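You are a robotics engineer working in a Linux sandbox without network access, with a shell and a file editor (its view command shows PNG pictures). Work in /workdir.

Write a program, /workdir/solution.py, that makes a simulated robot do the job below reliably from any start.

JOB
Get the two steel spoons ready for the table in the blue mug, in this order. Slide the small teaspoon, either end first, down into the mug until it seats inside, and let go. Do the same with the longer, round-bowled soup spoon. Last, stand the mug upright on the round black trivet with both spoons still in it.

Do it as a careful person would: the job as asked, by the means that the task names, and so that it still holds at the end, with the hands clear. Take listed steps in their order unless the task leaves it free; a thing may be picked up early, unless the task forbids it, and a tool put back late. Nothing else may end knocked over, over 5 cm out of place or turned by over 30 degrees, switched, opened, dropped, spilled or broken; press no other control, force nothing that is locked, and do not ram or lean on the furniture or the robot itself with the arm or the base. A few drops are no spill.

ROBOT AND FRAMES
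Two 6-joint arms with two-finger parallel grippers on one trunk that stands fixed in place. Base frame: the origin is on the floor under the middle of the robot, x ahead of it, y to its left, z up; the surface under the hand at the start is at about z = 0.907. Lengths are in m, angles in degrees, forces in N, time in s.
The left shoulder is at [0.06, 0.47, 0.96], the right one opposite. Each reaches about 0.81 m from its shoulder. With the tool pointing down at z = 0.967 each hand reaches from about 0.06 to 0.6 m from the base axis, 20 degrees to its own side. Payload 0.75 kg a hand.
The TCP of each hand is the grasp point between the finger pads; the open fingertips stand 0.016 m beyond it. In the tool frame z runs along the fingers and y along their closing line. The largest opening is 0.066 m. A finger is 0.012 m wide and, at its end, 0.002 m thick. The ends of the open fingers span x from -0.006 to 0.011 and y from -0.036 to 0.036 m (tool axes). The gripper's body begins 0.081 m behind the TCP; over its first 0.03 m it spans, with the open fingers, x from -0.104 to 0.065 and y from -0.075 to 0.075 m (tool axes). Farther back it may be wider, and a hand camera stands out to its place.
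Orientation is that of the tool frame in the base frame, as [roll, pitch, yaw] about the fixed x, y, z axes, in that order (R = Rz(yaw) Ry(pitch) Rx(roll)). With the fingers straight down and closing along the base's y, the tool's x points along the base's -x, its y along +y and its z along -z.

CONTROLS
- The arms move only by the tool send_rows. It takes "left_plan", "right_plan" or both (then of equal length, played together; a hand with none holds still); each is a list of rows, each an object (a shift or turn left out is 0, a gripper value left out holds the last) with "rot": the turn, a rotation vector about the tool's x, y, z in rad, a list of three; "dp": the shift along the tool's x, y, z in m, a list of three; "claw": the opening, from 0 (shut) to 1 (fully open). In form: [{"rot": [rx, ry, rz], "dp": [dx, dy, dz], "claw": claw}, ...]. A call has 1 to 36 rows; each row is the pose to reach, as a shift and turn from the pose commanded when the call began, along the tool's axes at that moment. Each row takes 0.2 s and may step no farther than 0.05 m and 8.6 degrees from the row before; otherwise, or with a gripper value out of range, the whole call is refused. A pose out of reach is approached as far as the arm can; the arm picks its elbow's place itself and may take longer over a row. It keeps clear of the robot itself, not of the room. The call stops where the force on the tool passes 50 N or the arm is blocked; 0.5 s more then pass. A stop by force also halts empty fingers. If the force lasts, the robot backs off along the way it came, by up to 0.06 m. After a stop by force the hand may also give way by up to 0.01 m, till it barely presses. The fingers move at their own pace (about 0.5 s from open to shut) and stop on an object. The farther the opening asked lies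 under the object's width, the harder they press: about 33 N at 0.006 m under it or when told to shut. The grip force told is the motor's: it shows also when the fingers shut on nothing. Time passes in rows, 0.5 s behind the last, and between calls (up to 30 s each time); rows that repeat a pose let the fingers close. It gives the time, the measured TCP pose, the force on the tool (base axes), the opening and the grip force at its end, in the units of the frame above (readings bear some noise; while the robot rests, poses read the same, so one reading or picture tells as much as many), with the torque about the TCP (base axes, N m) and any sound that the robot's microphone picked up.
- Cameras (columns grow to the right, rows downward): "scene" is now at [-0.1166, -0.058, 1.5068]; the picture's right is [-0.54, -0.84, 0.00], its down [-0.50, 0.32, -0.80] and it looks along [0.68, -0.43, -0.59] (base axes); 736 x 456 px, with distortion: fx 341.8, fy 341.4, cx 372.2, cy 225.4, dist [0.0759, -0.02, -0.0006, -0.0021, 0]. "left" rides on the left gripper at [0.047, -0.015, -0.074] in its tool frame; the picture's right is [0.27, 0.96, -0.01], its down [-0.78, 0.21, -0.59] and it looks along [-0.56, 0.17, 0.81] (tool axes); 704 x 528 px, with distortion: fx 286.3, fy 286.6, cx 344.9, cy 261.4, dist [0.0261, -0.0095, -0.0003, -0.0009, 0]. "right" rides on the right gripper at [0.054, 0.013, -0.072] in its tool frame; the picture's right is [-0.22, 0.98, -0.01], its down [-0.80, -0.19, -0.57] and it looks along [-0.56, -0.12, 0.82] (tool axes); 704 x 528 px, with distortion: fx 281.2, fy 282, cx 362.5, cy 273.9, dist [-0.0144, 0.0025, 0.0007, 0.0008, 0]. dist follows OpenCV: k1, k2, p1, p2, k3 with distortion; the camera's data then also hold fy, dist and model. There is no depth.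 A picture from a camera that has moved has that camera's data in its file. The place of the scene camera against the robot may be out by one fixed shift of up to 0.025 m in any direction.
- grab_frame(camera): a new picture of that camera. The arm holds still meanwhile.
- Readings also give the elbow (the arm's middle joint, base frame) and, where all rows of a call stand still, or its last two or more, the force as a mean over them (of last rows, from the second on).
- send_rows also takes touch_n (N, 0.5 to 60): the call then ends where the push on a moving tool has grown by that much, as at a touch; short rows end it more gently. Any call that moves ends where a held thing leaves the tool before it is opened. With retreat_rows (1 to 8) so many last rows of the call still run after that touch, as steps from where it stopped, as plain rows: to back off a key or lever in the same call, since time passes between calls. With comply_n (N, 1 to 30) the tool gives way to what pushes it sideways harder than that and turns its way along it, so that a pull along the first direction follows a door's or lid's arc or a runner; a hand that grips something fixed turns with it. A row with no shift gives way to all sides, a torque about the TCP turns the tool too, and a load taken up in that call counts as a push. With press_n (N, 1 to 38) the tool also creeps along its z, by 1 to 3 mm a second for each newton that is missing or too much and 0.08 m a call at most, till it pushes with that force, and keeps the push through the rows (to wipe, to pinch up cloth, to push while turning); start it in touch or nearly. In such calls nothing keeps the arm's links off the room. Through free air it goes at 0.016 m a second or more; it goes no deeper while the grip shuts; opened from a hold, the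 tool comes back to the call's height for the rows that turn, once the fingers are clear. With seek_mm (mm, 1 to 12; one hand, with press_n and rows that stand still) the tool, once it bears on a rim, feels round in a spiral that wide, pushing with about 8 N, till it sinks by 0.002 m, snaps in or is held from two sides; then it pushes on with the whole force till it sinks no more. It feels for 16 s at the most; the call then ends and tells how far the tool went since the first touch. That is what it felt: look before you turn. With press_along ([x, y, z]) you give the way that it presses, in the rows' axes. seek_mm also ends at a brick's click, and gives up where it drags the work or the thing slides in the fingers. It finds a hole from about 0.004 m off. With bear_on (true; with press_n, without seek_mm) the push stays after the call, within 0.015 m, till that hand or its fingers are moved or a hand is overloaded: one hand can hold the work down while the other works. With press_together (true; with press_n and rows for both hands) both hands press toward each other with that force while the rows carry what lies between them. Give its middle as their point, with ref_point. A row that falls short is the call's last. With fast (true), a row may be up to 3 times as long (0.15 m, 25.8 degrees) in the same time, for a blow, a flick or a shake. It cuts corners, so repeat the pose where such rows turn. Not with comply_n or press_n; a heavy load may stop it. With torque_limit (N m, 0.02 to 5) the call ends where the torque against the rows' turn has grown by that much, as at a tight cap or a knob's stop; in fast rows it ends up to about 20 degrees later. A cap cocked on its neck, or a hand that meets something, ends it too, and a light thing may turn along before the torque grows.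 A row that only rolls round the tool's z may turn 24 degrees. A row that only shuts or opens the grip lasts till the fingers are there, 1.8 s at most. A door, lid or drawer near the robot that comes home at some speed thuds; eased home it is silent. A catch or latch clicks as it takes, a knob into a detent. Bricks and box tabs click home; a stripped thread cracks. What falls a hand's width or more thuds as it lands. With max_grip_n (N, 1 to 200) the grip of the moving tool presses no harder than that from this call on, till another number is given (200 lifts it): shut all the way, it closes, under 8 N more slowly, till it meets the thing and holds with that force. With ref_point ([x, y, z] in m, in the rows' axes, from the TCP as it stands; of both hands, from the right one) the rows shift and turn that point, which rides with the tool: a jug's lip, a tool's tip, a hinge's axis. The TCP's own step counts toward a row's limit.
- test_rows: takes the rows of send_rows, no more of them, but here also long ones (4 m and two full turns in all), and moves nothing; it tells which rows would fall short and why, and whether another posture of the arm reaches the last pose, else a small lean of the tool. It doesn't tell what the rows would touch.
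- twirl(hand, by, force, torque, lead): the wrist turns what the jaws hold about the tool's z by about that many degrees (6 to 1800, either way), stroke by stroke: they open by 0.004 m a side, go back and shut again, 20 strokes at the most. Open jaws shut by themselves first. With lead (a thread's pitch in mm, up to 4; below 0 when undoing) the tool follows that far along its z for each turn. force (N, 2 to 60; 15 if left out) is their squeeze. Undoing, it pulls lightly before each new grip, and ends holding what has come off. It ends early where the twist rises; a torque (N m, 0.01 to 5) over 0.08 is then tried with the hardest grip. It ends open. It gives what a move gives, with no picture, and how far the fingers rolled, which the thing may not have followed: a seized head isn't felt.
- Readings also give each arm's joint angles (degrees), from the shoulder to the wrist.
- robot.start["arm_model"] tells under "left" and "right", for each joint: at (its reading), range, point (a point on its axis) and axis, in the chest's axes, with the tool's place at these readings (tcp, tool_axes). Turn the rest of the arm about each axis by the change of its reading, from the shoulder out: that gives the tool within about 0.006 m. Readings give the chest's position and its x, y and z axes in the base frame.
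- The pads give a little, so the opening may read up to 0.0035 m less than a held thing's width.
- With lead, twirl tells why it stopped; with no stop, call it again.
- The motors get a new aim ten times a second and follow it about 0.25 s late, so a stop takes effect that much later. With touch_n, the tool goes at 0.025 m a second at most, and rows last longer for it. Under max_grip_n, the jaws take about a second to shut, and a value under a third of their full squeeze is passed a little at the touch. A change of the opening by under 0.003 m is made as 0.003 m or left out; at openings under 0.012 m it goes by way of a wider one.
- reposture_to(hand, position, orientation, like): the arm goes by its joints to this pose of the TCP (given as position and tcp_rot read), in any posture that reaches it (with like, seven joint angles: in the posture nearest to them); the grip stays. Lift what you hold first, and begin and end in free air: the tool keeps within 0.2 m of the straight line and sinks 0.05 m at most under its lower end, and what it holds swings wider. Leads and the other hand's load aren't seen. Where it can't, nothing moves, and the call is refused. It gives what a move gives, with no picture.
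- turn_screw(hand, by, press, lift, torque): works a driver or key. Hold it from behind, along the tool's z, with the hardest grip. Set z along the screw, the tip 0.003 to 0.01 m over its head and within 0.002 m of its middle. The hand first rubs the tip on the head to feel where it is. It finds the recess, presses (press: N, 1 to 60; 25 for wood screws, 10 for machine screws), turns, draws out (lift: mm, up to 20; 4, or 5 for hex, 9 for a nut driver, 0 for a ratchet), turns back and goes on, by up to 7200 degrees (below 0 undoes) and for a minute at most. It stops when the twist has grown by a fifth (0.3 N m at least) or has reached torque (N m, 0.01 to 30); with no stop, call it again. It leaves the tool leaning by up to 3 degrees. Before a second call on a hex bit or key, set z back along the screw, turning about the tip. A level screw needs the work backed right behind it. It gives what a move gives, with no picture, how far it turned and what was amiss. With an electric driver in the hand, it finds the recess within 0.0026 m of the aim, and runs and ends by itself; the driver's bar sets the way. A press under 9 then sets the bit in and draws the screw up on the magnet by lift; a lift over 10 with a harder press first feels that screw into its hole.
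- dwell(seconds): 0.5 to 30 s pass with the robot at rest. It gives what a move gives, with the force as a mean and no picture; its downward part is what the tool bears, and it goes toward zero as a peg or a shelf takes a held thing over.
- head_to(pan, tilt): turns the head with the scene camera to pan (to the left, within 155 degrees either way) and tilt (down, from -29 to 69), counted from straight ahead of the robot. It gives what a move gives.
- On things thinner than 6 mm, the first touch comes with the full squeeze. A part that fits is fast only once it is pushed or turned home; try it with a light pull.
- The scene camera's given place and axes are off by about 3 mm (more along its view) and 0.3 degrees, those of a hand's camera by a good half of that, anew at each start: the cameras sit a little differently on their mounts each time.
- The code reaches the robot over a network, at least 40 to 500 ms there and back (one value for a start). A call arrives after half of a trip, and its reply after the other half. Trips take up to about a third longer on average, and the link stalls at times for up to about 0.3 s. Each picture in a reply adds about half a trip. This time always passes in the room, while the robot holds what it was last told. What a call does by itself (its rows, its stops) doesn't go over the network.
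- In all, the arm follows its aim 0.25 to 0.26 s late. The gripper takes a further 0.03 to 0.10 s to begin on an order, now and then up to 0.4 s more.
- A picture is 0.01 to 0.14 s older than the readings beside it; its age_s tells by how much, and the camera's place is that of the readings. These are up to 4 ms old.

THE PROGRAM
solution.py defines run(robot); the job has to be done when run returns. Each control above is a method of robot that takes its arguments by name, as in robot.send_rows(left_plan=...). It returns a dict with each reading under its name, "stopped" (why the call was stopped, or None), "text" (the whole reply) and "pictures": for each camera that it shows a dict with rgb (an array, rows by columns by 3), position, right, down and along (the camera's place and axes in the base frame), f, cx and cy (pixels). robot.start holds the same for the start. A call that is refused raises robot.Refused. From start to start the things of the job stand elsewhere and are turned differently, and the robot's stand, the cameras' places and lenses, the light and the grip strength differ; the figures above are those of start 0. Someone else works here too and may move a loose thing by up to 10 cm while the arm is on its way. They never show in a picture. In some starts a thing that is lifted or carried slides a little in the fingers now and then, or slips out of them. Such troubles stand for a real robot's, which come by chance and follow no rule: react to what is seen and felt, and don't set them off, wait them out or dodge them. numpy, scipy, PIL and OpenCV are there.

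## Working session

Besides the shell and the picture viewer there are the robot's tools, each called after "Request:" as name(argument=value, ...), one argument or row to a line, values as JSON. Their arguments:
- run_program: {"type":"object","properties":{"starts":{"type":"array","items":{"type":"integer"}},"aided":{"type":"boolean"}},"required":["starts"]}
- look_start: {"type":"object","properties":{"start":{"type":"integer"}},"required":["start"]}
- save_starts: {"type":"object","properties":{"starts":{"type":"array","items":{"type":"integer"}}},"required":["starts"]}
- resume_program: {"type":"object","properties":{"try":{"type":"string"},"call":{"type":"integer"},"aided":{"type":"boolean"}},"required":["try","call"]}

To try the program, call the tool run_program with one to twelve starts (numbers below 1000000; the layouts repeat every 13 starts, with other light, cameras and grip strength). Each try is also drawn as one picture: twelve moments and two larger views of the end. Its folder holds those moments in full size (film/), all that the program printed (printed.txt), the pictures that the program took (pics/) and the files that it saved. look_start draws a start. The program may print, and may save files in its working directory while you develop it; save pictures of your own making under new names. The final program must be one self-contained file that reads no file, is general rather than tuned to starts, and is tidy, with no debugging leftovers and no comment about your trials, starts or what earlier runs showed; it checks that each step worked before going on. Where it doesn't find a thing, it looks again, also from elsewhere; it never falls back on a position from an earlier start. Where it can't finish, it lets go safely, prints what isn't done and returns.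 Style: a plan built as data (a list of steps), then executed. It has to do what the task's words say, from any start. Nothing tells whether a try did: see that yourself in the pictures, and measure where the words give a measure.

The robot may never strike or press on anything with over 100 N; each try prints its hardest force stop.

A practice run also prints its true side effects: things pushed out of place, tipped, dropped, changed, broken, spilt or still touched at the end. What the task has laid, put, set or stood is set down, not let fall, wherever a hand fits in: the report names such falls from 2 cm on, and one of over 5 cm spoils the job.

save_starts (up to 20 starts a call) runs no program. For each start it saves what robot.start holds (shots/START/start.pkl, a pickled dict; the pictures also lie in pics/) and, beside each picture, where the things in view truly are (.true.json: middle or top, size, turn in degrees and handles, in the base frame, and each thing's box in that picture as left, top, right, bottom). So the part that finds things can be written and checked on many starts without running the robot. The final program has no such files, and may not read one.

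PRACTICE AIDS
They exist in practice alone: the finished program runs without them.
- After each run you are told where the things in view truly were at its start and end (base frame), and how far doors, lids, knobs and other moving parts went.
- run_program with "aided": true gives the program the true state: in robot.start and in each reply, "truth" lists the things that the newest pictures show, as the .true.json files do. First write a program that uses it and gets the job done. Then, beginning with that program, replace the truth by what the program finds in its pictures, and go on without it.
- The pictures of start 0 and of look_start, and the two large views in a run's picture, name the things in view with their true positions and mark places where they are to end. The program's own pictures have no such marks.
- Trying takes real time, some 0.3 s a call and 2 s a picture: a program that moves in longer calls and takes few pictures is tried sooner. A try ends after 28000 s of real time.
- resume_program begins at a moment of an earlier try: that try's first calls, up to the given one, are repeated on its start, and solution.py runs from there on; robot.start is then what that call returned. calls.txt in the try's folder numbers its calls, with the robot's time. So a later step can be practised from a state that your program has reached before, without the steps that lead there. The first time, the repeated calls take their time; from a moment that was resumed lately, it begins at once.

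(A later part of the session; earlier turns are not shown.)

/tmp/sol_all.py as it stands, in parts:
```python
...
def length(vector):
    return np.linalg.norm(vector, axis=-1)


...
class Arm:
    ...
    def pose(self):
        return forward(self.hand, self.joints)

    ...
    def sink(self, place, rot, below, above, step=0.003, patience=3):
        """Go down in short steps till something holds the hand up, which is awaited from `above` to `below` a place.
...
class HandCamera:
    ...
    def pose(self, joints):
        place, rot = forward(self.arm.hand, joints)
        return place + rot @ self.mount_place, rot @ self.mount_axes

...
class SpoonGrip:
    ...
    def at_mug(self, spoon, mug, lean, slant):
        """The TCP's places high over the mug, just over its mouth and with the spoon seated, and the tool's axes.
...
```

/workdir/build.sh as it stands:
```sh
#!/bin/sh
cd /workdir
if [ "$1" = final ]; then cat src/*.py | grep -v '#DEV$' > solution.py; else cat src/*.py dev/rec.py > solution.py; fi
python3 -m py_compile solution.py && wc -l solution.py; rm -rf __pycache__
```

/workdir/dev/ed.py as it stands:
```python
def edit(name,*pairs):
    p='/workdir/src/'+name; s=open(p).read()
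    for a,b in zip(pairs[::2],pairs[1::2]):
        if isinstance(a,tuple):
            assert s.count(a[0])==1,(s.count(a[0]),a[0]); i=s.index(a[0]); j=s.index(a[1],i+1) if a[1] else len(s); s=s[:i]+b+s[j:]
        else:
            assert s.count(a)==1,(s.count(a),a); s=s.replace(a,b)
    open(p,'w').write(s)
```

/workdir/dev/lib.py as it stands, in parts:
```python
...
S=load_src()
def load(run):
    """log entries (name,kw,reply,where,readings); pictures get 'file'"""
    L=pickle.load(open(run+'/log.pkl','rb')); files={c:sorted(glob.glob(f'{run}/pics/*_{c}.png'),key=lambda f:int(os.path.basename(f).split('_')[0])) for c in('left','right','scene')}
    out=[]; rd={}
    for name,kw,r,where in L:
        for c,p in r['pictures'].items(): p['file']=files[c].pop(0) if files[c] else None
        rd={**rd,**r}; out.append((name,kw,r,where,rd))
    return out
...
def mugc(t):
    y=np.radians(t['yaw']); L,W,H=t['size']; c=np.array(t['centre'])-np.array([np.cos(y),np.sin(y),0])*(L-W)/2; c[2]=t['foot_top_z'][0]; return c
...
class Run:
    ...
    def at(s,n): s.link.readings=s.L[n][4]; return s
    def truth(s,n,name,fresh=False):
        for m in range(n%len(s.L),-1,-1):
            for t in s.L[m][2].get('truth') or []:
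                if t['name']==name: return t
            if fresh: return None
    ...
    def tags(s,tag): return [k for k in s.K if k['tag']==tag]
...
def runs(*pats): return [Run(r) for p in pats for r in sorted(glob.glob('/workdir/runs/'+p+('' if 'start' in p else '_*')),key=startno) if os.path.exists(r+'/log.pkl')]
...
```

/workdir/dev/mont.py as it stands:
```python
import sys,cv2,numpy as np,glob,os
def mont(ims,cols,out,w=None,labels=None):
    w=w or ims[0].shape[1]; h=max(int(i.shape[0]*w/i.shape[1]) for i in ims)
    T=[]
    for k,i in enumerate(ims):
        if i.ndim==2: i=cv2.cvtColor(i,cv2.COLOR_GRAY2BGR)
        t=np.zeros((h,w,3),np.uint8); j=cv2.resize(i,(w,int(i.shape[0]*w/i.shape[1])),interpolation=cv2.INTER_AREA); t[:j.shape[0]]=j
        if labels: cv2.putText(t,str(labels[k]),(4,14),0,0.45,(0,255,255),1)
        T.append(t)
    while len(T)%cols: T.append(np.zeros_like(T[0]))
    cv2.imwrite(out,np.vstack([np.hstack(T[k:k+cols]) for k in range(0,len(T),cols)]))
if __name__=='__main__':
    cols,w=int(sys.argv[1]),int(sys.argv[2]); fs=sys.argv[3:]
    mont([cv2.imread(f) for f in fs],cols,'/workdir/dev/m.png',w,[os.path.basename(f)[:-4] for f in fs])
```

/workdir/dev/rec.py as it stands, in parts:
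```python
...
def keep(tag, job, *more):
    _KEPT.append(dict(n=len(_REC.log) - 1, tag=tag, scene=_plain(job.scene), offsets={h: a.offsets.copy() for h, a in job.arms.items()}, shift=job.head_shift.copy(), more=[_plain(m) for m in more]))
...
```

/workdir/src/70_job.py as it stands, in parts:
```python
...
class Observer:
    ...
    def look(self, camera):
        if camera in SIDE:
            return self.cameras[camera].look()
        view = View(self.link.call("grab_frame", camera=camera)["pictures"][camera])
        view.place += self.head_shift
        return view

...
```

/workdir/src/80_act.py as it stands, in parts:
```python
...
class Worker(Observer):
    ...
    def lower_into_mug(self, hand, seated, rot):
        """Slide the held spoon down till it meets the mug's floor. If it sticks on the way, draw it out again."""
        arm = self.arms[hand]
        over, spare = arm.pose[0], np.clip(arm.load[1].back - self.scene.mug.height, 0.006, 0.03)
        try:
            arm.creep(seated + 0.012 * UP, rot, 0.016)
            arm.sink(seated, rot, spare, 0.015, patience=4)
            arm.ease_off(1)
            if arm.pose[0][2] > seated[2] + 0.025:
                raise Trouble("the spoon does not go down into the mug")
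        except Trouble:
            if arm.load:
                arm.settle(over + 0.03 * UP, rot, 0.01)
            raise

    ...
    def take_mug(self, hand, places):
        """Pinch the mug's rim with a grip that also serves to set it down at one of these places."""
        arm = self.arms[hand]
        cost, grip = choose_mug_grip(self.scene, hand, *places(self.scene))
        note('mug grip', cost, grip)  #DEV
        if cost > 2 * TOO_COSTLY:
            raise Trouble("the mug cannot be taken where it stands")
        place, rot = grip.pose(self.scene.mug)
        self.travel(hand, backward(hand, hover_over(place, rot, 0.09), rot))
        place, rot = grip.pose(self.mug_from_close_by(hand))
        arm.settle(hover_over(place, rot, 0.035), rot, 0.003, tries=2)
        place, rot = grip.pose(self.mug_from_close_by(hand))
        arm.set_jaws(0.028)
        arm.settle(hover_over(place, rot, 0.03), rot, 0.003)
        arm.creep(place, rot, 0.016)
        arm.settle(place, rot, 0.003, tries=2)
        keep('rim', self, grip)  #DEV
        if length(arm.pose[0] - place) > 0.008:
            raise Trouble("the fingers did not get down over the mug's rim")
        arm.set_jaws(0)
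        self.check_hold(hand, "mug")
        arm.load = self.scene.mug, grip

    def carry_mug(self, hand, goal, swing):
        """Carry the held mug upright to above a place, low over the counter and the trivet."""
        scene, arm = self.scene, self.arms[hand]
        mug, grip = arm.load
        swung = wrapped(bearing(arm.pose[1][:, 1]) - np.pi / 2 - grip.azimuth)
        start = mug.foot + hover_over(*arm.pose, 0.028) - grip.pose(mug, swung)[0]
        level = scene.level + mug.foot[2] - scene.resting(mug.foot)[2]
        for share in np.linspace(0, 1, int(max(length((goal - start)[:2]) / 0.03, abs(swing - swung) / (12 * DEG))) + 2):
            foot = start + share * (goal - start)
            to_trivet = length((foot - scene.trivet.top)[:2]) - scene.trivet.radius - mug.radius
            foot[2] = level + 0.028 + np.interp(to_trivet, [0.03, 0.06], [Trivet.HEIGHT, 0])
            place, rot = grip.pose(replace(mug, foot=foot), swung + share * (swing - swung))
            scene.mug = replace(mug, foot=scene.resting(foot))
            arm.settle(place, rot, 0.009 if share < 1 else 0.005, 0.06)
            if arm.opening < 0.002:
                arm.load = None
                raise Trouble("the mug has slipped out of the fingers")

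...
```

```bash
cd /workdir/dev; cat > st.py <<'E'
from lib import *
# seating: hand height over the planned seat, force, spoon's lowest point over the counter, its tilt, mug shift
for R in runs(*sys.argv[1:]):
    for k in R.tags('seated'):
        sp,g,lean,sl=k['more']; h=g.hand; (hi,ov,se),rot=g.at_mug(sp,k['scene'].mug,lean,sl); a=[o['n'] for o in R.tags('over') if o['n']<k['n']][-1]
        m0=mugc(R.truth(a,'mug')); out=f"{R.name[1:3]}.{R.name[9:]} {sp.kind.name[:3]} t{np.degrees(g.tilt):.0f} s{np.degrees(sl):.0f}:"; ns=[n for n in range(a+1,k['n']+2) if R.L[n][0]=='send_rows']; first=next(n for n in ns if 'sink' in R.L[n][3])
        for n in ns:
            w=R.L[n][3]
            if n<first-1 or ('ease' in w and n<k['n']): continue
            t=R.truth(n,sp.kind.name); p=R.at(n).arms[h].pose[0]; c=np.array(t['centre'])
            if n==first-1: c0=c[2]-p[2]
            ms=S.length(mugc(R.truth(n,'mug'))-m0)*1000
            out+=f" {'e' if 'ease' in w else 'J' if 'let_go' in w else ''}{(p[2]-se[2])*1000:.0f}({R.L[n][4][h+'_contact_force'][2]:.0f},{(c[2]-p[2]-c0)*1000:.0f},{t['tilt']}"+(f",M{ms:.0f})" if ms>3 else ")")
        print(out)
E
python3 st.py 020
```

```text
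20.26 tea t20 s22: 11(6,0,69) 7(1,-0,69) 5(6,-0,68) -1(6,-0,68) -3(8,1,66) -8(7,3,60) e-10(-2,3,58,M4) J-11(0,4,57,M4)
20.26 sou t10 s22: 11(5,0,67) 9(6,-0,67) 4(6,0,67) -0(6,-1,67) -3(6,-0,67) -5(8,1,65) -7(7,1,63) -9(9,2,61,M4) -9(10,2,61,M4) -9(11,2,61,M4) -9(12,2,61,M4) -9(16,2,61,M4) e-9(3,1,61,M5) J-11(2,-0,56,M5)
20.28 tea t20 s8: 10(7,0,82) 6(5,1,82) 3(7,0,82) 1(7,1,82) 1(10,0,81) 0(5,0,81) 0(6,0,81) 0(6,1,81) e0(-1,0,80) J-1(-1,-4,65)
20.28 sou t10 s15: 12(6,0,75) 9(6,-0,74) 5(6,1,74) 0(6,0,74) -4(6,-0,74) -4(6,0,74) -4(5,0,74) -4(4,0,74) -5(8,0,72) -9(10,1,67) -9(12,2,67) -10(10,2,67) -13(9,3,63,M8) -14(15,3,62,M8) e-13(5,3,62,M7) J-17(5,1,57,M4)
20.31 tea t10 s8: 12(5,0,87) 9(5,-0,87) 3(4,-0,86) -1(4,-0,87) -4(6,0,87) -4(8,0,86) -4(8,0,86) -5(7,1,86) -5(9,2,86) -6(10,2,86) -6(11,2,86) e-8(0,4,85) J-9(1,-10,56)
20.31 sou t20 s22: 16(0,0,68) 16(-3,0,68) 15(0,0,68) 14(3,0,68) 12(6,-0,68) 6(-1,-0,67) 5(5,-0,67) 3(5,0,68) -1(5,0,68) -4(6,-0,67) -8(8,2,62,M10) -12(6,2,58,M14) -12(9,3,58,M13) -13(6,3,58,M14) -12(8,3,58,M14) -13(6,3,58,M14) e-12(1,3,58,M15) J-15(-0,1,53,M9)
20.32 tea t20 s22: 11(6,0,68) 8(5,0,68) 5(4,-1,68) 1(6,-0,67) -1(6,1,64) -3(7,1,62) -8(6,3,58,M7) e-8(-2,4,57,M8) J-9(-1,2,55,M8)
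20.32 sou t10 s15: 10(5,0,78) 6(4,1,99,M10) 4(5,2,99,M24) 3(3,2,99,M25) 3(7,2,99,M26) 1(10,3,99,M25) -0(7,3,99,M25) -0(9,3,98,M25) -0(8,3,98,M25) -0(14,3,98,M25) e-1(1,4,98,M26) J0(1,-2,65,M12)
20.34 tea t20 s22: 18(7,0,70) 15(6,-1,70) 10(1,0,69) 8(6,-0,69) 4(6,-0,70) -1(0,-0,69) -2(6,-0,69) -7(2,-0,69) e-7(-3,1,68) J-8(-2,-4,61)
20.34 sou t10 s15: 13(6,0,75) 9(3,-0,75) 6(6,-0,75) 0(7,0,75) -3(4,0,75) -5(4,-0,75) -5(7,-0,74) -7(8,1,72) -11(4,2,67) -15(7,3,63,M9) e-15(1,3,63,M9) J-15(0,-0,58,M8)
20.35 tea t30 s15: 18(7,0,78) 10(-4,-0,77) 7(2,1,77) 6(6,0,77) 3(6,-0,99) 3(3,-0,98) 3(4,-0,98) 1(5,1,98,M4) -6(8,2,97,M10) -10(9,5,96,M14) e-10(-3,5,97,M15) J-11(-3,6,96,M15)
20.35 sou t40 s8: 20(7,0,79) 13(3,-1,78) 11(6,-1,78) 8(8,-0,78) 5(8,-1,78) 1(7,-1,78) -2(7,0,78) -4(7,-1,78) -4(9,0,78) -5(5,-0,77) -7(5,1,75,M6) -8(11,1,72,M11) -17(7,4,64,M24) -24(6,7,58,M36) -29(6,9,55,M39) -30(5,10,54,M41) -31(7,10,53,M43) e-32(-2,10,53,M46) J-33(-1,10,53,M45)
20.37 tea t10 s8: 12(6,0,82) 7(5,-1,82) 3(5,-1,82) -3(4,-0,82) -4(6,-0,82) -5(8,-0,82) -6(9,0,79) -6(11,1,79) -6(10,-0,78) -6(15,1,78) e-7(-0,1,76) J-6(3,-11,57)
20.37 sou t20 s22: 15(6,0,69) 14(4,-1,69) 11(5,-0,69) 9(6,-0,69) 5(6,-1,69) 2(6,-0,69) -1(7,-0,69) -3(8,-0,67) -8(8,1,61,M5) -9(8,1,60,M7) -10(11,2,60,M8) -10(8,2,60,M8) -10(9,2,60,M8) -10(12,2,60,M8) e-10(3,2,60,M9) J-14(7,2,55,M5)
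20.38 tea t30 s15: 15(6,0,75) 11(2,0,75) 10(5,0,75) 7(5,-0,76) 4(5,-0,75) 1(6,0,75) -1(9,-0,75) -2(10,1,73) -2(8,1,73) -2(5,1,73) -2(12,1,72) -2(16,0,72) e-3(1,1,70) J-4(0,0,66)
```

```bash
cd /workdir/dev; python3 - <<'E'
from lib import *
for run,a,b,nm in (('020_start35',148,168,'teaspoon'),('020_start32',259,268,'soup spoon')):
    R=Run(run)
    for n in range(a,b):
        if R.L[n][0]!='send_rows' or 'ease' in R.L[n][3]: continue
        t=R.truth(n,nm); m=mugc(R.truth(n,'mug')); p,rot=R.at(n).arms['right'].pose
        print(n,'hand',(p*1000).round(),'mug',(m*1000).round(),'c',((t['centre']-m)*1000).round(),'h-c',((np.array(t['handles'][0])-t['centre'])*1000).round(),((np.array(t['foot_top_z'])-m[2])*1000).round(),t['yaw'],t['tilt'])
E
```

```text
148 hand [ 435.  -38. 1044.] mug [431. -44. 902.] c [ -3.   8. 105.] h-c [ 2.  5. 20.] [ 30. 180.] -112.0 77
149 hand [ 435.  -39. 1031.] mug [431. -44. 902.] c [-3.  7. 91.] h-c [ 2.  5. 20.] [ 16. 166.] -112.0 78
150 hand [ 435.  -39. 1023.] mug [431. -44. 902.] c [-3.  7. 83.] h-c [ 2.  5. 20.] [  9. 158.] -113.0 77
151 hand [ 436.  -39. 1020.] mug [431. -44. 902.] c [-2.  7. 81.] h-c [ 2.  5. 19.] [  6. 155.] -113.0 77
152 hand [ 438.  -39. 1020.] mug [431. -44. 902.] c [ 0.  7. 80.] h-c [ 2.  5. 20.] [  5. 155.] -112.0 77
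153 hand [ 437.  -39. 1016.] mug [431. -44. 902.] c [-3.  8. 76.] h-c [ 4.  6. 19.] [  2. 151.] -127.0 99
154 hand [ 436.  -39. 1016.] mug [431. -44. 902.] c [-4.  7. 76.] h-c [ 4.  7. 19.] [  2. 151.] -126.0 98
155 hand [ 436.  -39. 1016.] mug [431. -44. 902.] c [-4.  7. 76.] h-c [ 4.  7. 19.] [  2. 151.] -126.0 98
156 hand [ 436.  -38. 1014.] mug [430. -48. 902.] c [-4. 11. 75.] h-c [ 5.  8. 19.] [  1. 149.] -123.0 98
157 hand [ 436.  -37. 1008.] mug [428. -53. 902.] c [-2. 13. 70.] h-c [ 5. 10. 18.] [  0. 141.] -117.0 97
158 hand [ 435.  -38. 1003.] mug [427. -57. 902.] c [-2. 15. 68.] h-c [ 5. 11. 16.] [ -1. 136.] -116.0 96
162 hand [ 435.  -39. 1002.] mug [425. -57. 902.] c [-1. 15. 68.] h-c [ 5. 11. 16.] [ -1. 136.] -116.0 96
163 hand [ 435.  -44. 1001.] mug [425. -57. 902.] c [-1. 15. 68.] h-c [ 5. 11. 16.] [ -1. 136.] -116.0 96
164 hand [ 433.  -50. 1021.] mug [425. -57. 902.] c [-1. 15. 68.] h-c [ 5. 11. 16.] [ -1. 136.] -116.0 96
165 hand [ 431.  -56. 1030.] mug [425. -57. 902.] c [-1. 15. 68.] h-c [ 5. 11. 16.] [ -1. 136.] -116.0 96
166 hand [ 430.  -59. 1042.] mug [425. -57. 902.] c [-1. 15. 68.] h-c [ 5. 11. 16.] [ -1. 136.] -116.0 96
167 hand [ 430.  -64. 1053.] mug [425. -57. 902.] c [-1. 15. 68.] h-c [ 5. 11. 16.] [ -1. 136.] -116.0 96
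259 hand [ 371.  112. 1089.] mug [375.  98. 903.] c [  0.  17. 155.] h-c [ 1.  5. 24.] [ 65. 245.] -108.0 80
260 hand [ 371.  110. 1073.] mug [375.  98. 903.] c [  0.  14. 139.] h-c [ 2.  6. 24.] [ 49. 229.] -108.0 79
261 hand [ 369.  110. 1064.] mug [375.  98. 903.] c [ -1.  13. 130.] h-c [ 1.  7. 24.] [ 40. 220.] -106.0 79
262 hand [ 372.  107. 1049.] mug [375.  98. 903.] c [  1.  10. 116.] h-c [ 2.  7. 23.] [ 26. 206.] -105.0 78
263 hand [ 372.  105. 1027.] mug [375.  98. 903.] c [ 1.  8. 94.] h-c [ 2.  7. 23.] [  4. 184.] -106.0 78
264 hand [ 373.  106. 1023.] mug [368.  91. 903.] c [ 6. 15. 91.] h-c [ 4.  8. 22.] [  1. 181.] -119.0 99
265 hand [ 372.  105. 1021.] mug [352.  90. 903.] c [22. 16. 90.] h-c [ 4.  9. 22.] [  0. 180.] -118.0 99
266 hand [ 371.  105. 1020.] mug [352.  88. 903.] c [20. 17. 89.] h-c [ 5.  9. 22.] [  0. 178.] -117.0 99
267 hand [ 371.  105. 1020.] mug [351.  88. 903.] c [21. 17. 89.] h-c [ 5.  9. 22.] [  0. 178.] -116.0 99
```

```bash
cd /workdir/dev; python3 - <<'E'
from ed import edit
edit('80_act.py',
'''        over, spare = arm.pose[0], np.clip(arm.load[1].back - self.scene.mug.height, 0.006, 0.03)
''','''        over = arm.pose[0]
''',
'arm.sink(seated, rot, spare, 0.015, patience=4)','arm.sink(seated, rot, 0.006, 0.015)',
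'''        arm.load = self.scene.mug, grip
''','''        arm.load = self.scene.mug, grip
        keep('held', self, grip); self.look(hand)  #DEV
''',
'''            if arm.opening < 0.002:
''','''            keep('station', self, grip); self.look(hand)  #DEV
            if arm.opening < 0.002:
''')
E
cd ..; ./build.sh
```

```text
1792 solution.py
```

Request:
run_program(
  starts=[26,38,36,9,39,40],
  aided=true,
)

```text
start 26: the program ran to its end; ended at 564 s after 352 calls; force stops 0; side effects: none; picture: runs/021_start26/film.png
truly, at the start (base frame, m): teaspoon middle [0.541, -0.224, 0.913], turned 103.0 degrees; mug middle [0.378, -0.178, 0.952], turned 133.0 degrees; soup spoon middle [0.324, -0.431, 0.916], turned 81.0 degrees; trivet middle [0.574, -0.477, 0.915], turned -106.0 degrees
truly, at the end (base frame, m): teaspoon middle [0.585, -0.475, 0.988], turned -107.0 degrees; mug middle [0.56, -0.467, 0.97], turned 126.0 degrees; soup spoon middle [0.592, -0.476, 1.0], turned -167.0 degrees; trivet middle [0.574, -0.477, 0.915], turned -106.0 degrees; box grater middle [0.506, -0.736, 1.025], turned -56.0 degrees
truly, parts that move: dial turns from 0 (shut) to 355 (open) degrees: 0 at the start, 0 to 0 on the way, 0 at the end; top drawer unit drawer slides from 0 (shut) to 512 (open) mm: 0 at the start, 0 to 0 on the way, 0 at the end; second drawer unit drawer slides from 0 (shut) to 512 (open) mm: 0 at the start, 0 to 0 on the way, 0 at the end
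While trying to seat the soup spoon in the mug: the soup spoon is no longer where it was
While trying to seat the soup spoon in the mug: stopped in row 1 (right hand): the held thing left the tool; the commanded pose is now the measured one
Both spoons are in the mug, and the mug stands on the trivet.

start 38: the program ran to its end; ended at 498 s after 284 calls; force stops 0; side effects: none; picture: runs/021_start38/film.png
truly, at the start (base frame, m): teaspoon middle [0.638, 0.215, 0.925], turned 134.0 degrees; mug middle [0.435, 0.082, 0.969], turned 112.0 degrees; soup spoon middle [0.392, -0.161, 0.927], turned -90.0 degrees; trivet middle [0.612, -0.124, 0.928], turned -19.0 degrees; bag of flour middle [0.603, -0.383, 1.013], turned 120.0 degrees; juice glass middle [0.619, -0.518, 0.963], turned -54.0 degrees
truly, at the end (base frame, m): teaspoon middle [0.614, -0.12, 1.004], turned 166.0 degrees; mug middle [0.598, -0.112, 0.988], turned 110.0 degrees; soup spoon middle [0.609, -0.111, 1.016], turned -103.0 degrees; trivet middle [0.612, -0.124, 0.928], turned -19.0 degrees; bag of flour middle [0.603, -0.383, 1.013], turned 120.0 degrees
truly, parts that move: dial turns from 0 (shut) to 355 (open) degrees: 0 at the start, 0 to 0 on the way, 0 at the end; right crockery cupboard door turns from 0 (shut) to 108 (open) degrees: 0 at the start, 0 to 0 on the way, 0 at the end; top drawer unit drawer slides from 0 (shut) to 504 (open) mm: 0 at the start, 0 to 0 on the way, 0 at the end; second drawer unit drawer slides from 0 (shut) to 504 (open) mm: 0 at the start, 0 to 0 on the way, 0 at the end
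Both spoons are in the mug, and the mug stands on the trivet.

start 36: the program ran to its end; ended at 449 s after 317 calls; force stops 0; side effects: none; picture: runs/021_start36/film.png
truly, at the start (base frame, m): teaspoon middle [0.519, 0.135, 0.925], turned -115.0 degrees; mug middle [0.373, 0.035, 0.963], turned -165.0 degrees; soup spoon middle [0.391, -0.218, 0.927], turned -118.0 degrees; trivet middle [0.576, -0.096, 0.927], turned 86.0 degrees; lid middle [0.624, -0.327, 1.013], turned 28.0 degrees; lid middle [0.648, 0.313, 1.013], turned -174.0 degrees; spice jar middle [0.624, -0.327, 0.968], turned 28.0 degrees; spice jar middle [0.648, 0.313, 0.968], turned -174.0 degrees
truly, at the end (base frame, m): teaspoon middle [0.585, -0.1, 0.996], turned 146.0 degrees; mug middle [0.56, -0.1, 0.979], turned -171.0 degrees; soup spoon middle [0.57, -0.075, 1.01], turned -79.0 degrees; trivet middle [0.576, -0.096, 0.927], turned 86.0 degrees; lid middle [0.624, -0.327, 1.013], turned 28.0 degrees; juice glass middle [0.567, -0.497, 0.959], turned -117.0 degrees
truly, parts that move: dial turns from 0 (shut) to 355 (open) degrees: 0 at the start, 0 to 0 on the way, 0 at the end; right crockery cupboard door turns from 0 (shut) to 108 (open) degrees: 0 at the start, 0 to 0 on the way, 0 at the end; top drawer unit drawer slides from 0 (shut) to 487 (open) mm: 0 at the start, 0 to 0 on the way, 0 at the end; second drawer unit drawer slides from 0 (shut) to 487 (open) mm: 0 at the start, 0 to 0 on the way, 0 at the end
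While trying to seat the teaspoon in the mug: the teaspoon is no longer where it was
With the teaspoon in hand: stopped in row 7 (left hand): the held thing left the tool; the commanded pose is now the measured one
While trying to seat the teaspoon in the mug: the teaspoon is not in the mug
Both spoons are in the mug, and the mug stands on the trivet.

start 9: the program ran to its end; ended at 428 s after 287 calls; force stops 0; side effects: none; picture: runs/021_start9/film.png
truly, at the start (base frame, m): teaspoon middle [0.372, 0.072, 0.91], turned -4.0 degrees; mug middle [0.547, 0.081, 0.948], turned 161.0 degrees; soup spoon middle [0.341, -0.113, 0.912], turned 156.0 degrees; trivet middle [0.559, -0.159, 0.911], turned -12.0 degrees; lid middle [0.7, 0.222, 1.13], turned 55.0 degrees
truly, at the end (base frame, m): teaspoon middle [0.551, -0.139, 0.988], turned -134.0 degrees; mug middle [0.534, -0.154, 0.966], turned 166.0 degrees; soup spoon middle [0.545, -0.132, 0.999], turned -76.0 degrees; trivet middle [0.559, -0.159, 0.911], turned -12.0 degrees
truly, parts that move: dial turns from 0 (shut) to 355 (open) degrees: 0 at the start, 0 to 0 on the way, 0 at the end; top drawer unit drawer slides from 0 (shut) to 492 (open) mm: 0 at the start, 0 to 0 on the way, 0 at the end; right crockery cupboard door turns from 0 (shut) to 108 (open) degrees: 0 at the start, 0 to 0 on the way, 0 at the end; second drawer unit drawer slides from 0 (shut) to 492 (open) mm: 0 at the start, 0 to 0 on the way, 0 at the end
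Both spoons are in the mug, and the mug stands on the trivet.

start 39: the program ran to its end; ended at 334 s after 251 calls; force stops 0; side effects: none; picture: runs/021_start39/film.png
truly, at the start (base frame, m): teaspoon middle [0.541, -0.224, 0.913], turned 103.0 degrees; mug middle [0.378, -0.178, 0.952], turned 133.0 degrees; soup spoon middle [0.324, -0.431, 0.916], turned 81.0 degrees; trivet middle [0.574, -0.477, 0.915], turned -106.0 degrees
truly, at the end (base frame, m): teaspoon middle [0.586, -0.476, 0.989], turned 159.0 degrees; mug middle [0.561, -0.463, 0.97], turned 118.0 degrees; soup spoon middle [0.581, -0.498, 1.001], turned 136.0 degrees; trivet middle [0.574, -0.477, 0.915], turned -106.0 degrees; box grater middle [0.506, -0.736, 1.025], turned -56.0 degrees
truly, parts that move: dial turns from 0 (shut) to 355 (open) degrees: 0 at the start, 0 to 0 on the way, 0 at the end; top drawer unit drawer slides from 0 (shut) to 512 (open) mm: 0 at the start, 0 to 0 on the way, 0 at the end; second drawer unit drawer slides from 0 (shut) to 512 (open) mm: 0 at the start, 0 to 0 on the way, 0 at the end
Both spoons are in the mug, and the mug stands on the trivet.

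start 40: the program ran to its end; ended at 504 s after 340 calls; force stops 0; side effects: none; picture: runs/021_start40/film.png
truly, at the start (base frame, m): teaspoon middle [0.444, 0.388, 0.919], turned 97.0 degrees; mug middle [0.535, 0.14, 0.961], turned -1.0 degrees; soup spoon middle [0.371, -0.03, 0.921], turned 178.0 degrees; trivet middle [0.577, -0.192, 0.921], turned -26.0 degrees; juice glass middle [0.645, -0.452, 0.95], turned -78.0 degrees
truly, at the end (base frame, m): teaspoon middle [0.585, -0.2, 0.999], turned 127.0 degrees; mug middle [0.589, -0.202, 0.98], turned -7.0 degrees; soup spoon middle [0.592, -0.191, 1.012], turned -152.0 degrees; trivet middle [0.577, -0.192, 0.921], turned -26.0 degrees
truly, parts that move: dial turns from 0 (shut) to 355 (open) degrees: 0 at the start, 0 to 0 on the way, 0 at the end; top drawer unit drawer slides from 0 (shut) to 476 (open) mm: 0 at the start, 0 to 0 on the way, 0 at the end; second drawer unit drawer slides from 0 (shut) to 476 (open) mm: 0 at the start, 0 to 0 on the way, 0 at the end
While trying to bring the mug within easy reach: the mug is no longer where it was
While trying to bring the mug within easy reach: stopped in row 4 (left hand): the held thing left the tool; the commanded pose is now the measured one
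Both spoons are in the mug, and the mug stands on the trivet.
```

```bash
cd /workdir; cat build.sh; wc -l src/*.py dev/rec.py; ls; ls runs 2>/dev/null | tail -10
```

```text
#!/bin/sh
cd /workdir
if [ "$1" = final ]; then cat src/*.py | grep -v '#DEV$' > solution.py; else cat src/*.py dev/rec.py > solution.py; fi
python3 -m py_compile solution.py && wc -l solution.py; rm -rf __pycache__
   21 src/00_head.py
  106 src/10_kin.py
  149 src/20_arm.py
  162 src/30_view.py
  159 src/40_mug.py
   53 src/45_counter.py
  277 src/50_flat.py
  305 src/60_plan.py
  193 src/70_job.py
  273 src/80_act.py
   46 src/90_run.py
   48 dev/rec.py
 1792 total
build.sh
dev
old
pics
runs
shots
solution.py
src
start0
020_start34
020_start35
020_start37
020_start38
021_start26
021_start36
021_start38
021_start39
021_start40
021_start9
```

```bash
cd /workdir; cat src/80_act.py
```

```text
# ---------------------------------------------------------------------------------------------- handling things

class Worker(Observer):
    """The robot as it handles the spoons and the mug."""

    def travel(self, hand, goal, balls=OPEN_JAW_BALLS, extra_cost=lambda joints: 0, speed=0.15):
        arm = self.arms[hand]
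        arm.follow(route(arm.joints, goal, lambda joints: self.scene.cost(hand, joints, balls) + extra_cost(joints)), speed)

    def check_hold(self, hand, name):
        if not 0.0008 < self.arms[hand].opening < 0.013:
            raise Trouble(f"the {name} is not firmly in the fingers")

    def step_back(self):
        """Take the empty hands up and away to their resting poses, and see how things stand."""
        for hand, arm in sorted(self.arms.items(), key=lambda item: item[1].pose[0][2]):
            if arm.opening < 0.018:
                arm.set_jaws(0.028)
            clear = self.scene.mug.mouth[2] + 0.05 if self.scene.mug_gap(arm.pose[0]) < 0.03 else self.scene.level + 0.07
            if arm.pose[0][2] < clear:
                arm.creep(at_height(arm.pose[0], clear))
            if abs(arm.joints - self.rest_joints(hand)).max() > 5 * DEG:
                self.travel(hand, self.rest_joints(hand), speed=0.2)
            if arm.opening < FULL_OPENING - 0.003:
                arm.set_jaws(FULL_OPENING)
        self.observe()

    def recover(self):
        """After a mishap, set down on the counter whatever a hand may still hold, and step back."""
        for hand, arm in self.arms.items():
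            try:
                if arm.load and isinstance(arm.load[0], Mug):
                    self.set_mug_down(hand, handy_places)
                elif arm.load:
                    self.lay_down(hand)
            except Trouble:
                if arm.load:
                    arm.sink(at_height(arm.pose[0], self.scene.level), arm.pose[1], 0, np.inf, 0.004, 8)
                    arm.ease_off(0)
                    arm.let_go(0.028)
        if self.scene:
            self.step_back()

    # ------------------------------------------------------------------ the spoons

    def pick_up(self, spoon, grip):
        """Feel for the counter on either side of the handle, shut the jaws and lift. Returns the level that was felt."""
        scene, hand, arm = self.scene, grip.hand, self.arms[grip.hand]
        place, rot = grip.on_counter(spoon)
        self.travel(hand, backward(hand, hover_over(place, rot, 0.09), rot))
        spoon = self.spoon_from_close_by(hand, spoon)
        place, rot = grip.on_counter(spoon)
        arm.settle(hover_over(place, rot, 0.04), rot, 0.004)
        spoon = self.spoon_from_close_by(hand, spoon)
        place, rot = grip.on_counter(spoon)
        arm.set_jaws(0.036)
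        arm.settle(place + 0.014 * UP, rot, 0.004)
        arm.sink(place, rot, 0.014, 0.01)
        arm.ease_off(7)
        if not -0.014 < arm.pose[0][2] - place[2] < 0.012:
            raise Trouble(f"the fingers did not find the counter beside the {spoon.kind.name}")
        spoon.tip[2] += arm.pose[0][2] - place[2]
        note('level', arm.pose[0][2] - place[2])  #DEV
        seen = refit_spoon(self.look(hand), spoon)
        note('last', seen)  #DEV
        spoon = seen if seen.likeness > 0.4 else spoon
        scene.missed += (grip,)
        arm.set_jaws(0)
        self.check_hold(hand, spoon.kind.name)
        ahead = (arm.pose[0] - grip.on_counter(spoon)[0]) @ heading(spoon.yaw)
        arm.load = spoon, replace(grip, back=grip.back - ahead, skew=0.0)
        del scene.lying[spoon.kind]
        scene.standing.pop(spoon.kind, None)
        arm.settle(hover_over(*arm.pose, 0.04), rot, 0.01)
        self.check_hold(hand, spoon.kind.name)
        scene.missed = ()
        return spoon.tip[2]

    def carry_spoon(self, hand, place, rot):
        """Carry the held spoon to a pose of the tool, low and over the bare counter."""
        scene, (spoon, grip) = self.scene, self.arms[hand].load
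        backs = np.linspace(0.1, 0.95, 5)
        centres = grip.in_hand(spoon, spoon.kind.solid(np.column_stack([backs, 0 * backs])))
        balls = np.column_stack([centres, [0.022, 0.016, 0.012, 0.012, 0.012]])

        def exposure(joints):
            middle = carried(*forward(hand, joints), centres[1:2])[..., 0, :]
            near_edge = np.minimum(pinch(middle[..., 0] - scene.counter.front, 0.09, 0.0), 5)
            over_trivet = np.exp(-(length((middle - scene.trivet.top)[..., :2]) / (scene.trivet.radius + 0.03))**2)
            return ((middle[..., 2] - scene.level) / 0.2)**2 + 0.3 * near_edge + over_trivet

        self.travel(hand, backward(hand, place, rot), balls, exposure, 0.12)

    def lay_down(self, hand):
        """Lay the held spoon on a free spot of the counter from which it is easy to take."""
        arm = self.arms[hand]
        spoon, grip = arm.load
        grip = replace(grip, tilt=min(grip.tilt, 45 * DEG))
        place, rot = grip.on_counter(choose_lay_down(self.scene, spoon, grip))
        self.carry_spoon(hand, place + 0.04 * UP, rot)
        arm.settle(place + 0.016 * UP, rot, 0.005)
        arm.sink(place, rot, 0.01, 0.012, patience=5)
        arm.ease_off(3)
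        arm.let_go(0.036)

    def bring_spoon_near(self, kind):
        cost, grip = choose_fetching_grip(self.scene, self.scene.lying[kind])
        note('fetch', cost, grip)  #DEV
        if cost > 2 * TOO_COSTLY:
            raise Trouble(f"the {kind.name} is out of reach")
        self.pick_up(self.scene.lying[kind], grip)
        self.lay_down(grip.hand)
        self.step_back()

    def hold_over_mug(self, hand):
        """Bring the held spoon's bowl just over the mug's mouth. Returns its lean and the tool's pose that seats it."""
        arm = self.arms[hand]
        for _ in range(5):
            spoon, grip = arm.load
            cost, lean, slant = choose_insertion(self.scene, spoon, grip)
            note('insertion', cost, lean / DEG, slant / DEG)  #DEV
            if cost > 2 * TOO_COSTLY:
                raise Trouble(f"the mug cannot be reached with the {spoon.kind.name} as it is held")
            (high, over, seated), rot = grip.at_mug(spoon, self.scene.mug, lean, slant)
            self.carry_spoon(hand, high, rot)
            if self.is_lined_up(hand):
                arm.settle(over, rot, 0.003)
                keep('over', self, spoon, grip, lean, slant); self.dev = spoon, grip, lean, slant  #DEV
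                if self.is_lined_up(hand):
                    return lean, seated, rot
        raise Trouble("the spoon and the mug do not stay in line")

    def is_lined_up(self, hand):
        """Whether the held spoon and the mug are still as they were taken to be."""
        self.check_hold(hand, self.arms[hand].load[0].kind.name)
        views = self.still_views(hand)
        return not self.mug_has_moved(views) and not self.spoon_has_slipped(hand, views)

    def lower_into_mug(self, hand, seated, rot):
        """Slide the held spoon down till it meets the mug's floor. If it sticks on the way, draw it out again."""
        arm = self.arms[hand]
        over = arm.pose[0]
        try:
            arm.creep(seated + 0.012 * UP, rot, 0.016)
            arm.sink(seated, rot, 0.006, 0.015)
            arm.ease_off(1)
            if arm.pose[0][2] > seated[2] + 0.025:
                raise Trouble("the spoon does not go down into the mug")
        except Trouble:
            if arm.load:
                arm.settle(over + 0.03 * UP, rot, 0.01)
            raise

    def seat_spoon(self, hand):
        """Seat the held spoon in the mug, let go and step back."""
        arm = self.arms[hand]
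        lean, seated, rot = self.hold_over_mug(hand)
        self.lower_into_mug(hand, seated, rot)
        note("seated", arm.pose[0] - seated); keep('seated', self, *self.dev)  #DEV
        self.scene.standing[arm.load[0].kind] = lean
        arm.let_go(0.021)
        arm.creep(arm.pose[0] - 0.05 * rot[:, 2] + 0.035 * UP, rot)
        self.step_back()

    def put_in_mug(self, kind):
        scene, before = self.scene, self.sightings.values()
        scene.kept_free = rim_to_keep_free(scene)
        spoon = scene.lying[kind]
        cost, grip = choose_spoon_grip(scene, spoon)
        note('grip', cost, grip)  #DEV
        if cost > 1.5 * TOO_COSTLY:
            raise Trouble(f"no grip gets the {kind.name} from where it lies into the mug")
        by_own_camera = self.sightings[grip.hand][1]
        felt_level = self.pick_up(spoon, grip)
        scene.mug.foot = (by_own_camera or scene.mug).foot + (felt_level - scene.level) * UP
        try:
            self.seat_spoon(grip.hand)
        except Trouble as trouble:
            print(f"With the {kind.name} in hand: {trouble}")
            note('TROUBLE', trouble)  #DEV
            self.recover()
        self.check_seated(spoon, before)

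    def check_seated(self, spoon, before):
        """See that the spoon's handle now stands out of the mug, or that a spoon let go in it lies nowhere around."""
        kind = spoon.kind
        clearness, lean = find_new_handle(before, self.sightings.values(), 0.85 * spoon.length - self.scene.mug.height + 0.003)
        note('handle', clearness, lean / DEG)  #DEV
        let_go_at = self.scene.standing.pop(kind, None)
        if kind not in self.scene.lying and (clearness < 0.22 or let_go_at is None):
            self.survey()
        if kind in self.scene.lying or (clearness < 0.3 and let_go_at is None):
            raise Trouble(f"the {kind.name} is not in the mug")
        as_seen = let_go_at is None or (clearness > 0.3 and abs(wrapped(lean - let_go_at)) < 45 * DEG)
        self.scene.standing[kind] = lean if as_seen else let_go_at

    # ------------------------------------------------------------------ the mug

    def take_mug(self, hand, places):
        """Pinch the mug's rim with a grip that also serves to set it down at one of these places."""
        arm = self.arms[hand]
        cost, grip = choose_mug_grip(self.scene, hand, *places(self.scene))
        note('mug grip', cost, grip)  #DEV
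        if cost > 2 * TOO_COSTLY:
            raise Trouble("the mug cannot be taken where it stands")
        place, rot = grip.pose(self.scene.mug)
        self.travel(hand, backward(hand, hover_over(place, rot, 0.09), rot))
        place, rot = grip.pose(self.mug_from_close_by(hand))
        arm.settle(hover_over(place, rot, 0.035), rot, 0.003, tries=2)
        place, rot = grip.pose(self.mug_from_close_by(hand))
        arm.set_jaws(0.028)
        arm.settle(hover_over(place, rot, 0.03), rot, 0.003)
        arm.creep(place, rot, 0.016)
        arm.settle(place, rot, 0.003, tries=2)
        keep('rim', self, grip)  #DEV
        if length(arm.pose[0] - place) > 0.008:
            raise Trouble("the fingers did not get down over the mug's rim")
        arm.set_jaws(0)
        self.check_hold(hand, "mug")
        arm.load = self.scene.mug, grip
        keep('held', self, grip); self.look(hand)  #DEV

    def carry_mug(self, hand, goal, swing):
        """Carry the held mug upright to above a place, low over the counter and the trivet."""
        scene, arm = self.scene, self.arms[hand]
        mug, grip = arm.load
        swung = wrapped(bearing(arm.pose[1][:, 1]) - np.pi / 2 - grip.azimuth)
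        start = mug.foot + hover_over(*arm.pose, 0.028) - grip.pose(mug, swung)[0]
        level = scene.level + mug.foot[2] - scene.resting(mug.foot)[2]
        for share in np.linspace(0, 1, int(max(length((goal - start)[:2]) / 0.03, abs(swing - swung) / (12 * DEG))) + 2):
            foot = start + share * (goal - start)
            to_trivet = length((foot - scene.trivet.top)[:2]) - scene.trivet.radius - mug.radius
            foot[2] = level + 0.028 + np.interp(to_trivet, [0.03, 0.06], [Trivet.HEIGHT, 0])
            place, rot = grip.pose(replace(mug, foot=foot), swung + share * (swing - swung))
            scene.mug = replace(mug, foot=scene.resting(foot))
            arm.settle(place, rot, 0.009 if share < 1 else 0.005, 0.06)
            keep('station', self, grip); self.look(hand)  #DEV
            if arm.opening < 0.002:
                arm.load = None
                raise Trouble("the mug has slipped out of the fingers")

    def set_mug_down(self, hand, places):
        """Stand the held mug at the best of these places."""
        scene, arm = self.scene, self.arms[hand]
        mug, grip = arm.load
        for _ in range(3):
            _, foot, swing = choose_set_down(scene, grip, *places(scene))
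            self.carry_mug(hand, foot, swing)
            keep('above', self, grip)  #DEV
            if not self.trivet_has_moved(self.look(camera) for camera in ("scene", *SIDE) if camera != hand):
                break
        place, rot = grip.pose(replace(mug, foot=foot), swing)
        arm.sink(place, rot, 0.025, 0.018, 0.004, 5)
        arm.ease_off(0)
        note("down", arm.pose[0] - place); keep('down', self, grip)  #DEV
        arm.let_go(0.028)
        scene.mug = replace(mug, foot=foot, handle=mug.handle + swing)
        scene.standing = {kind: lean + swing for kind, lean in scene.standing.items()}
        arm.creep(hover_over(*arm.pose, 0.035), step=0.008)
        arm.settle(hover_over(place, rot, 0.1), rot, 0.01)

    def move_mug(self, hand, places):
        self.take_mug(hand, places)
        self.set_mug_down(hand, places)
        self.step_back()

    def bring_mug_near(self):
        self.move_mug(nearer_hand(self.scene.mug.foot), handy_places)

    def stand_mug_on_trivet(self):
        self.move_mug(nearer_hand(self.scene.trivet.top), trivet_places)
```

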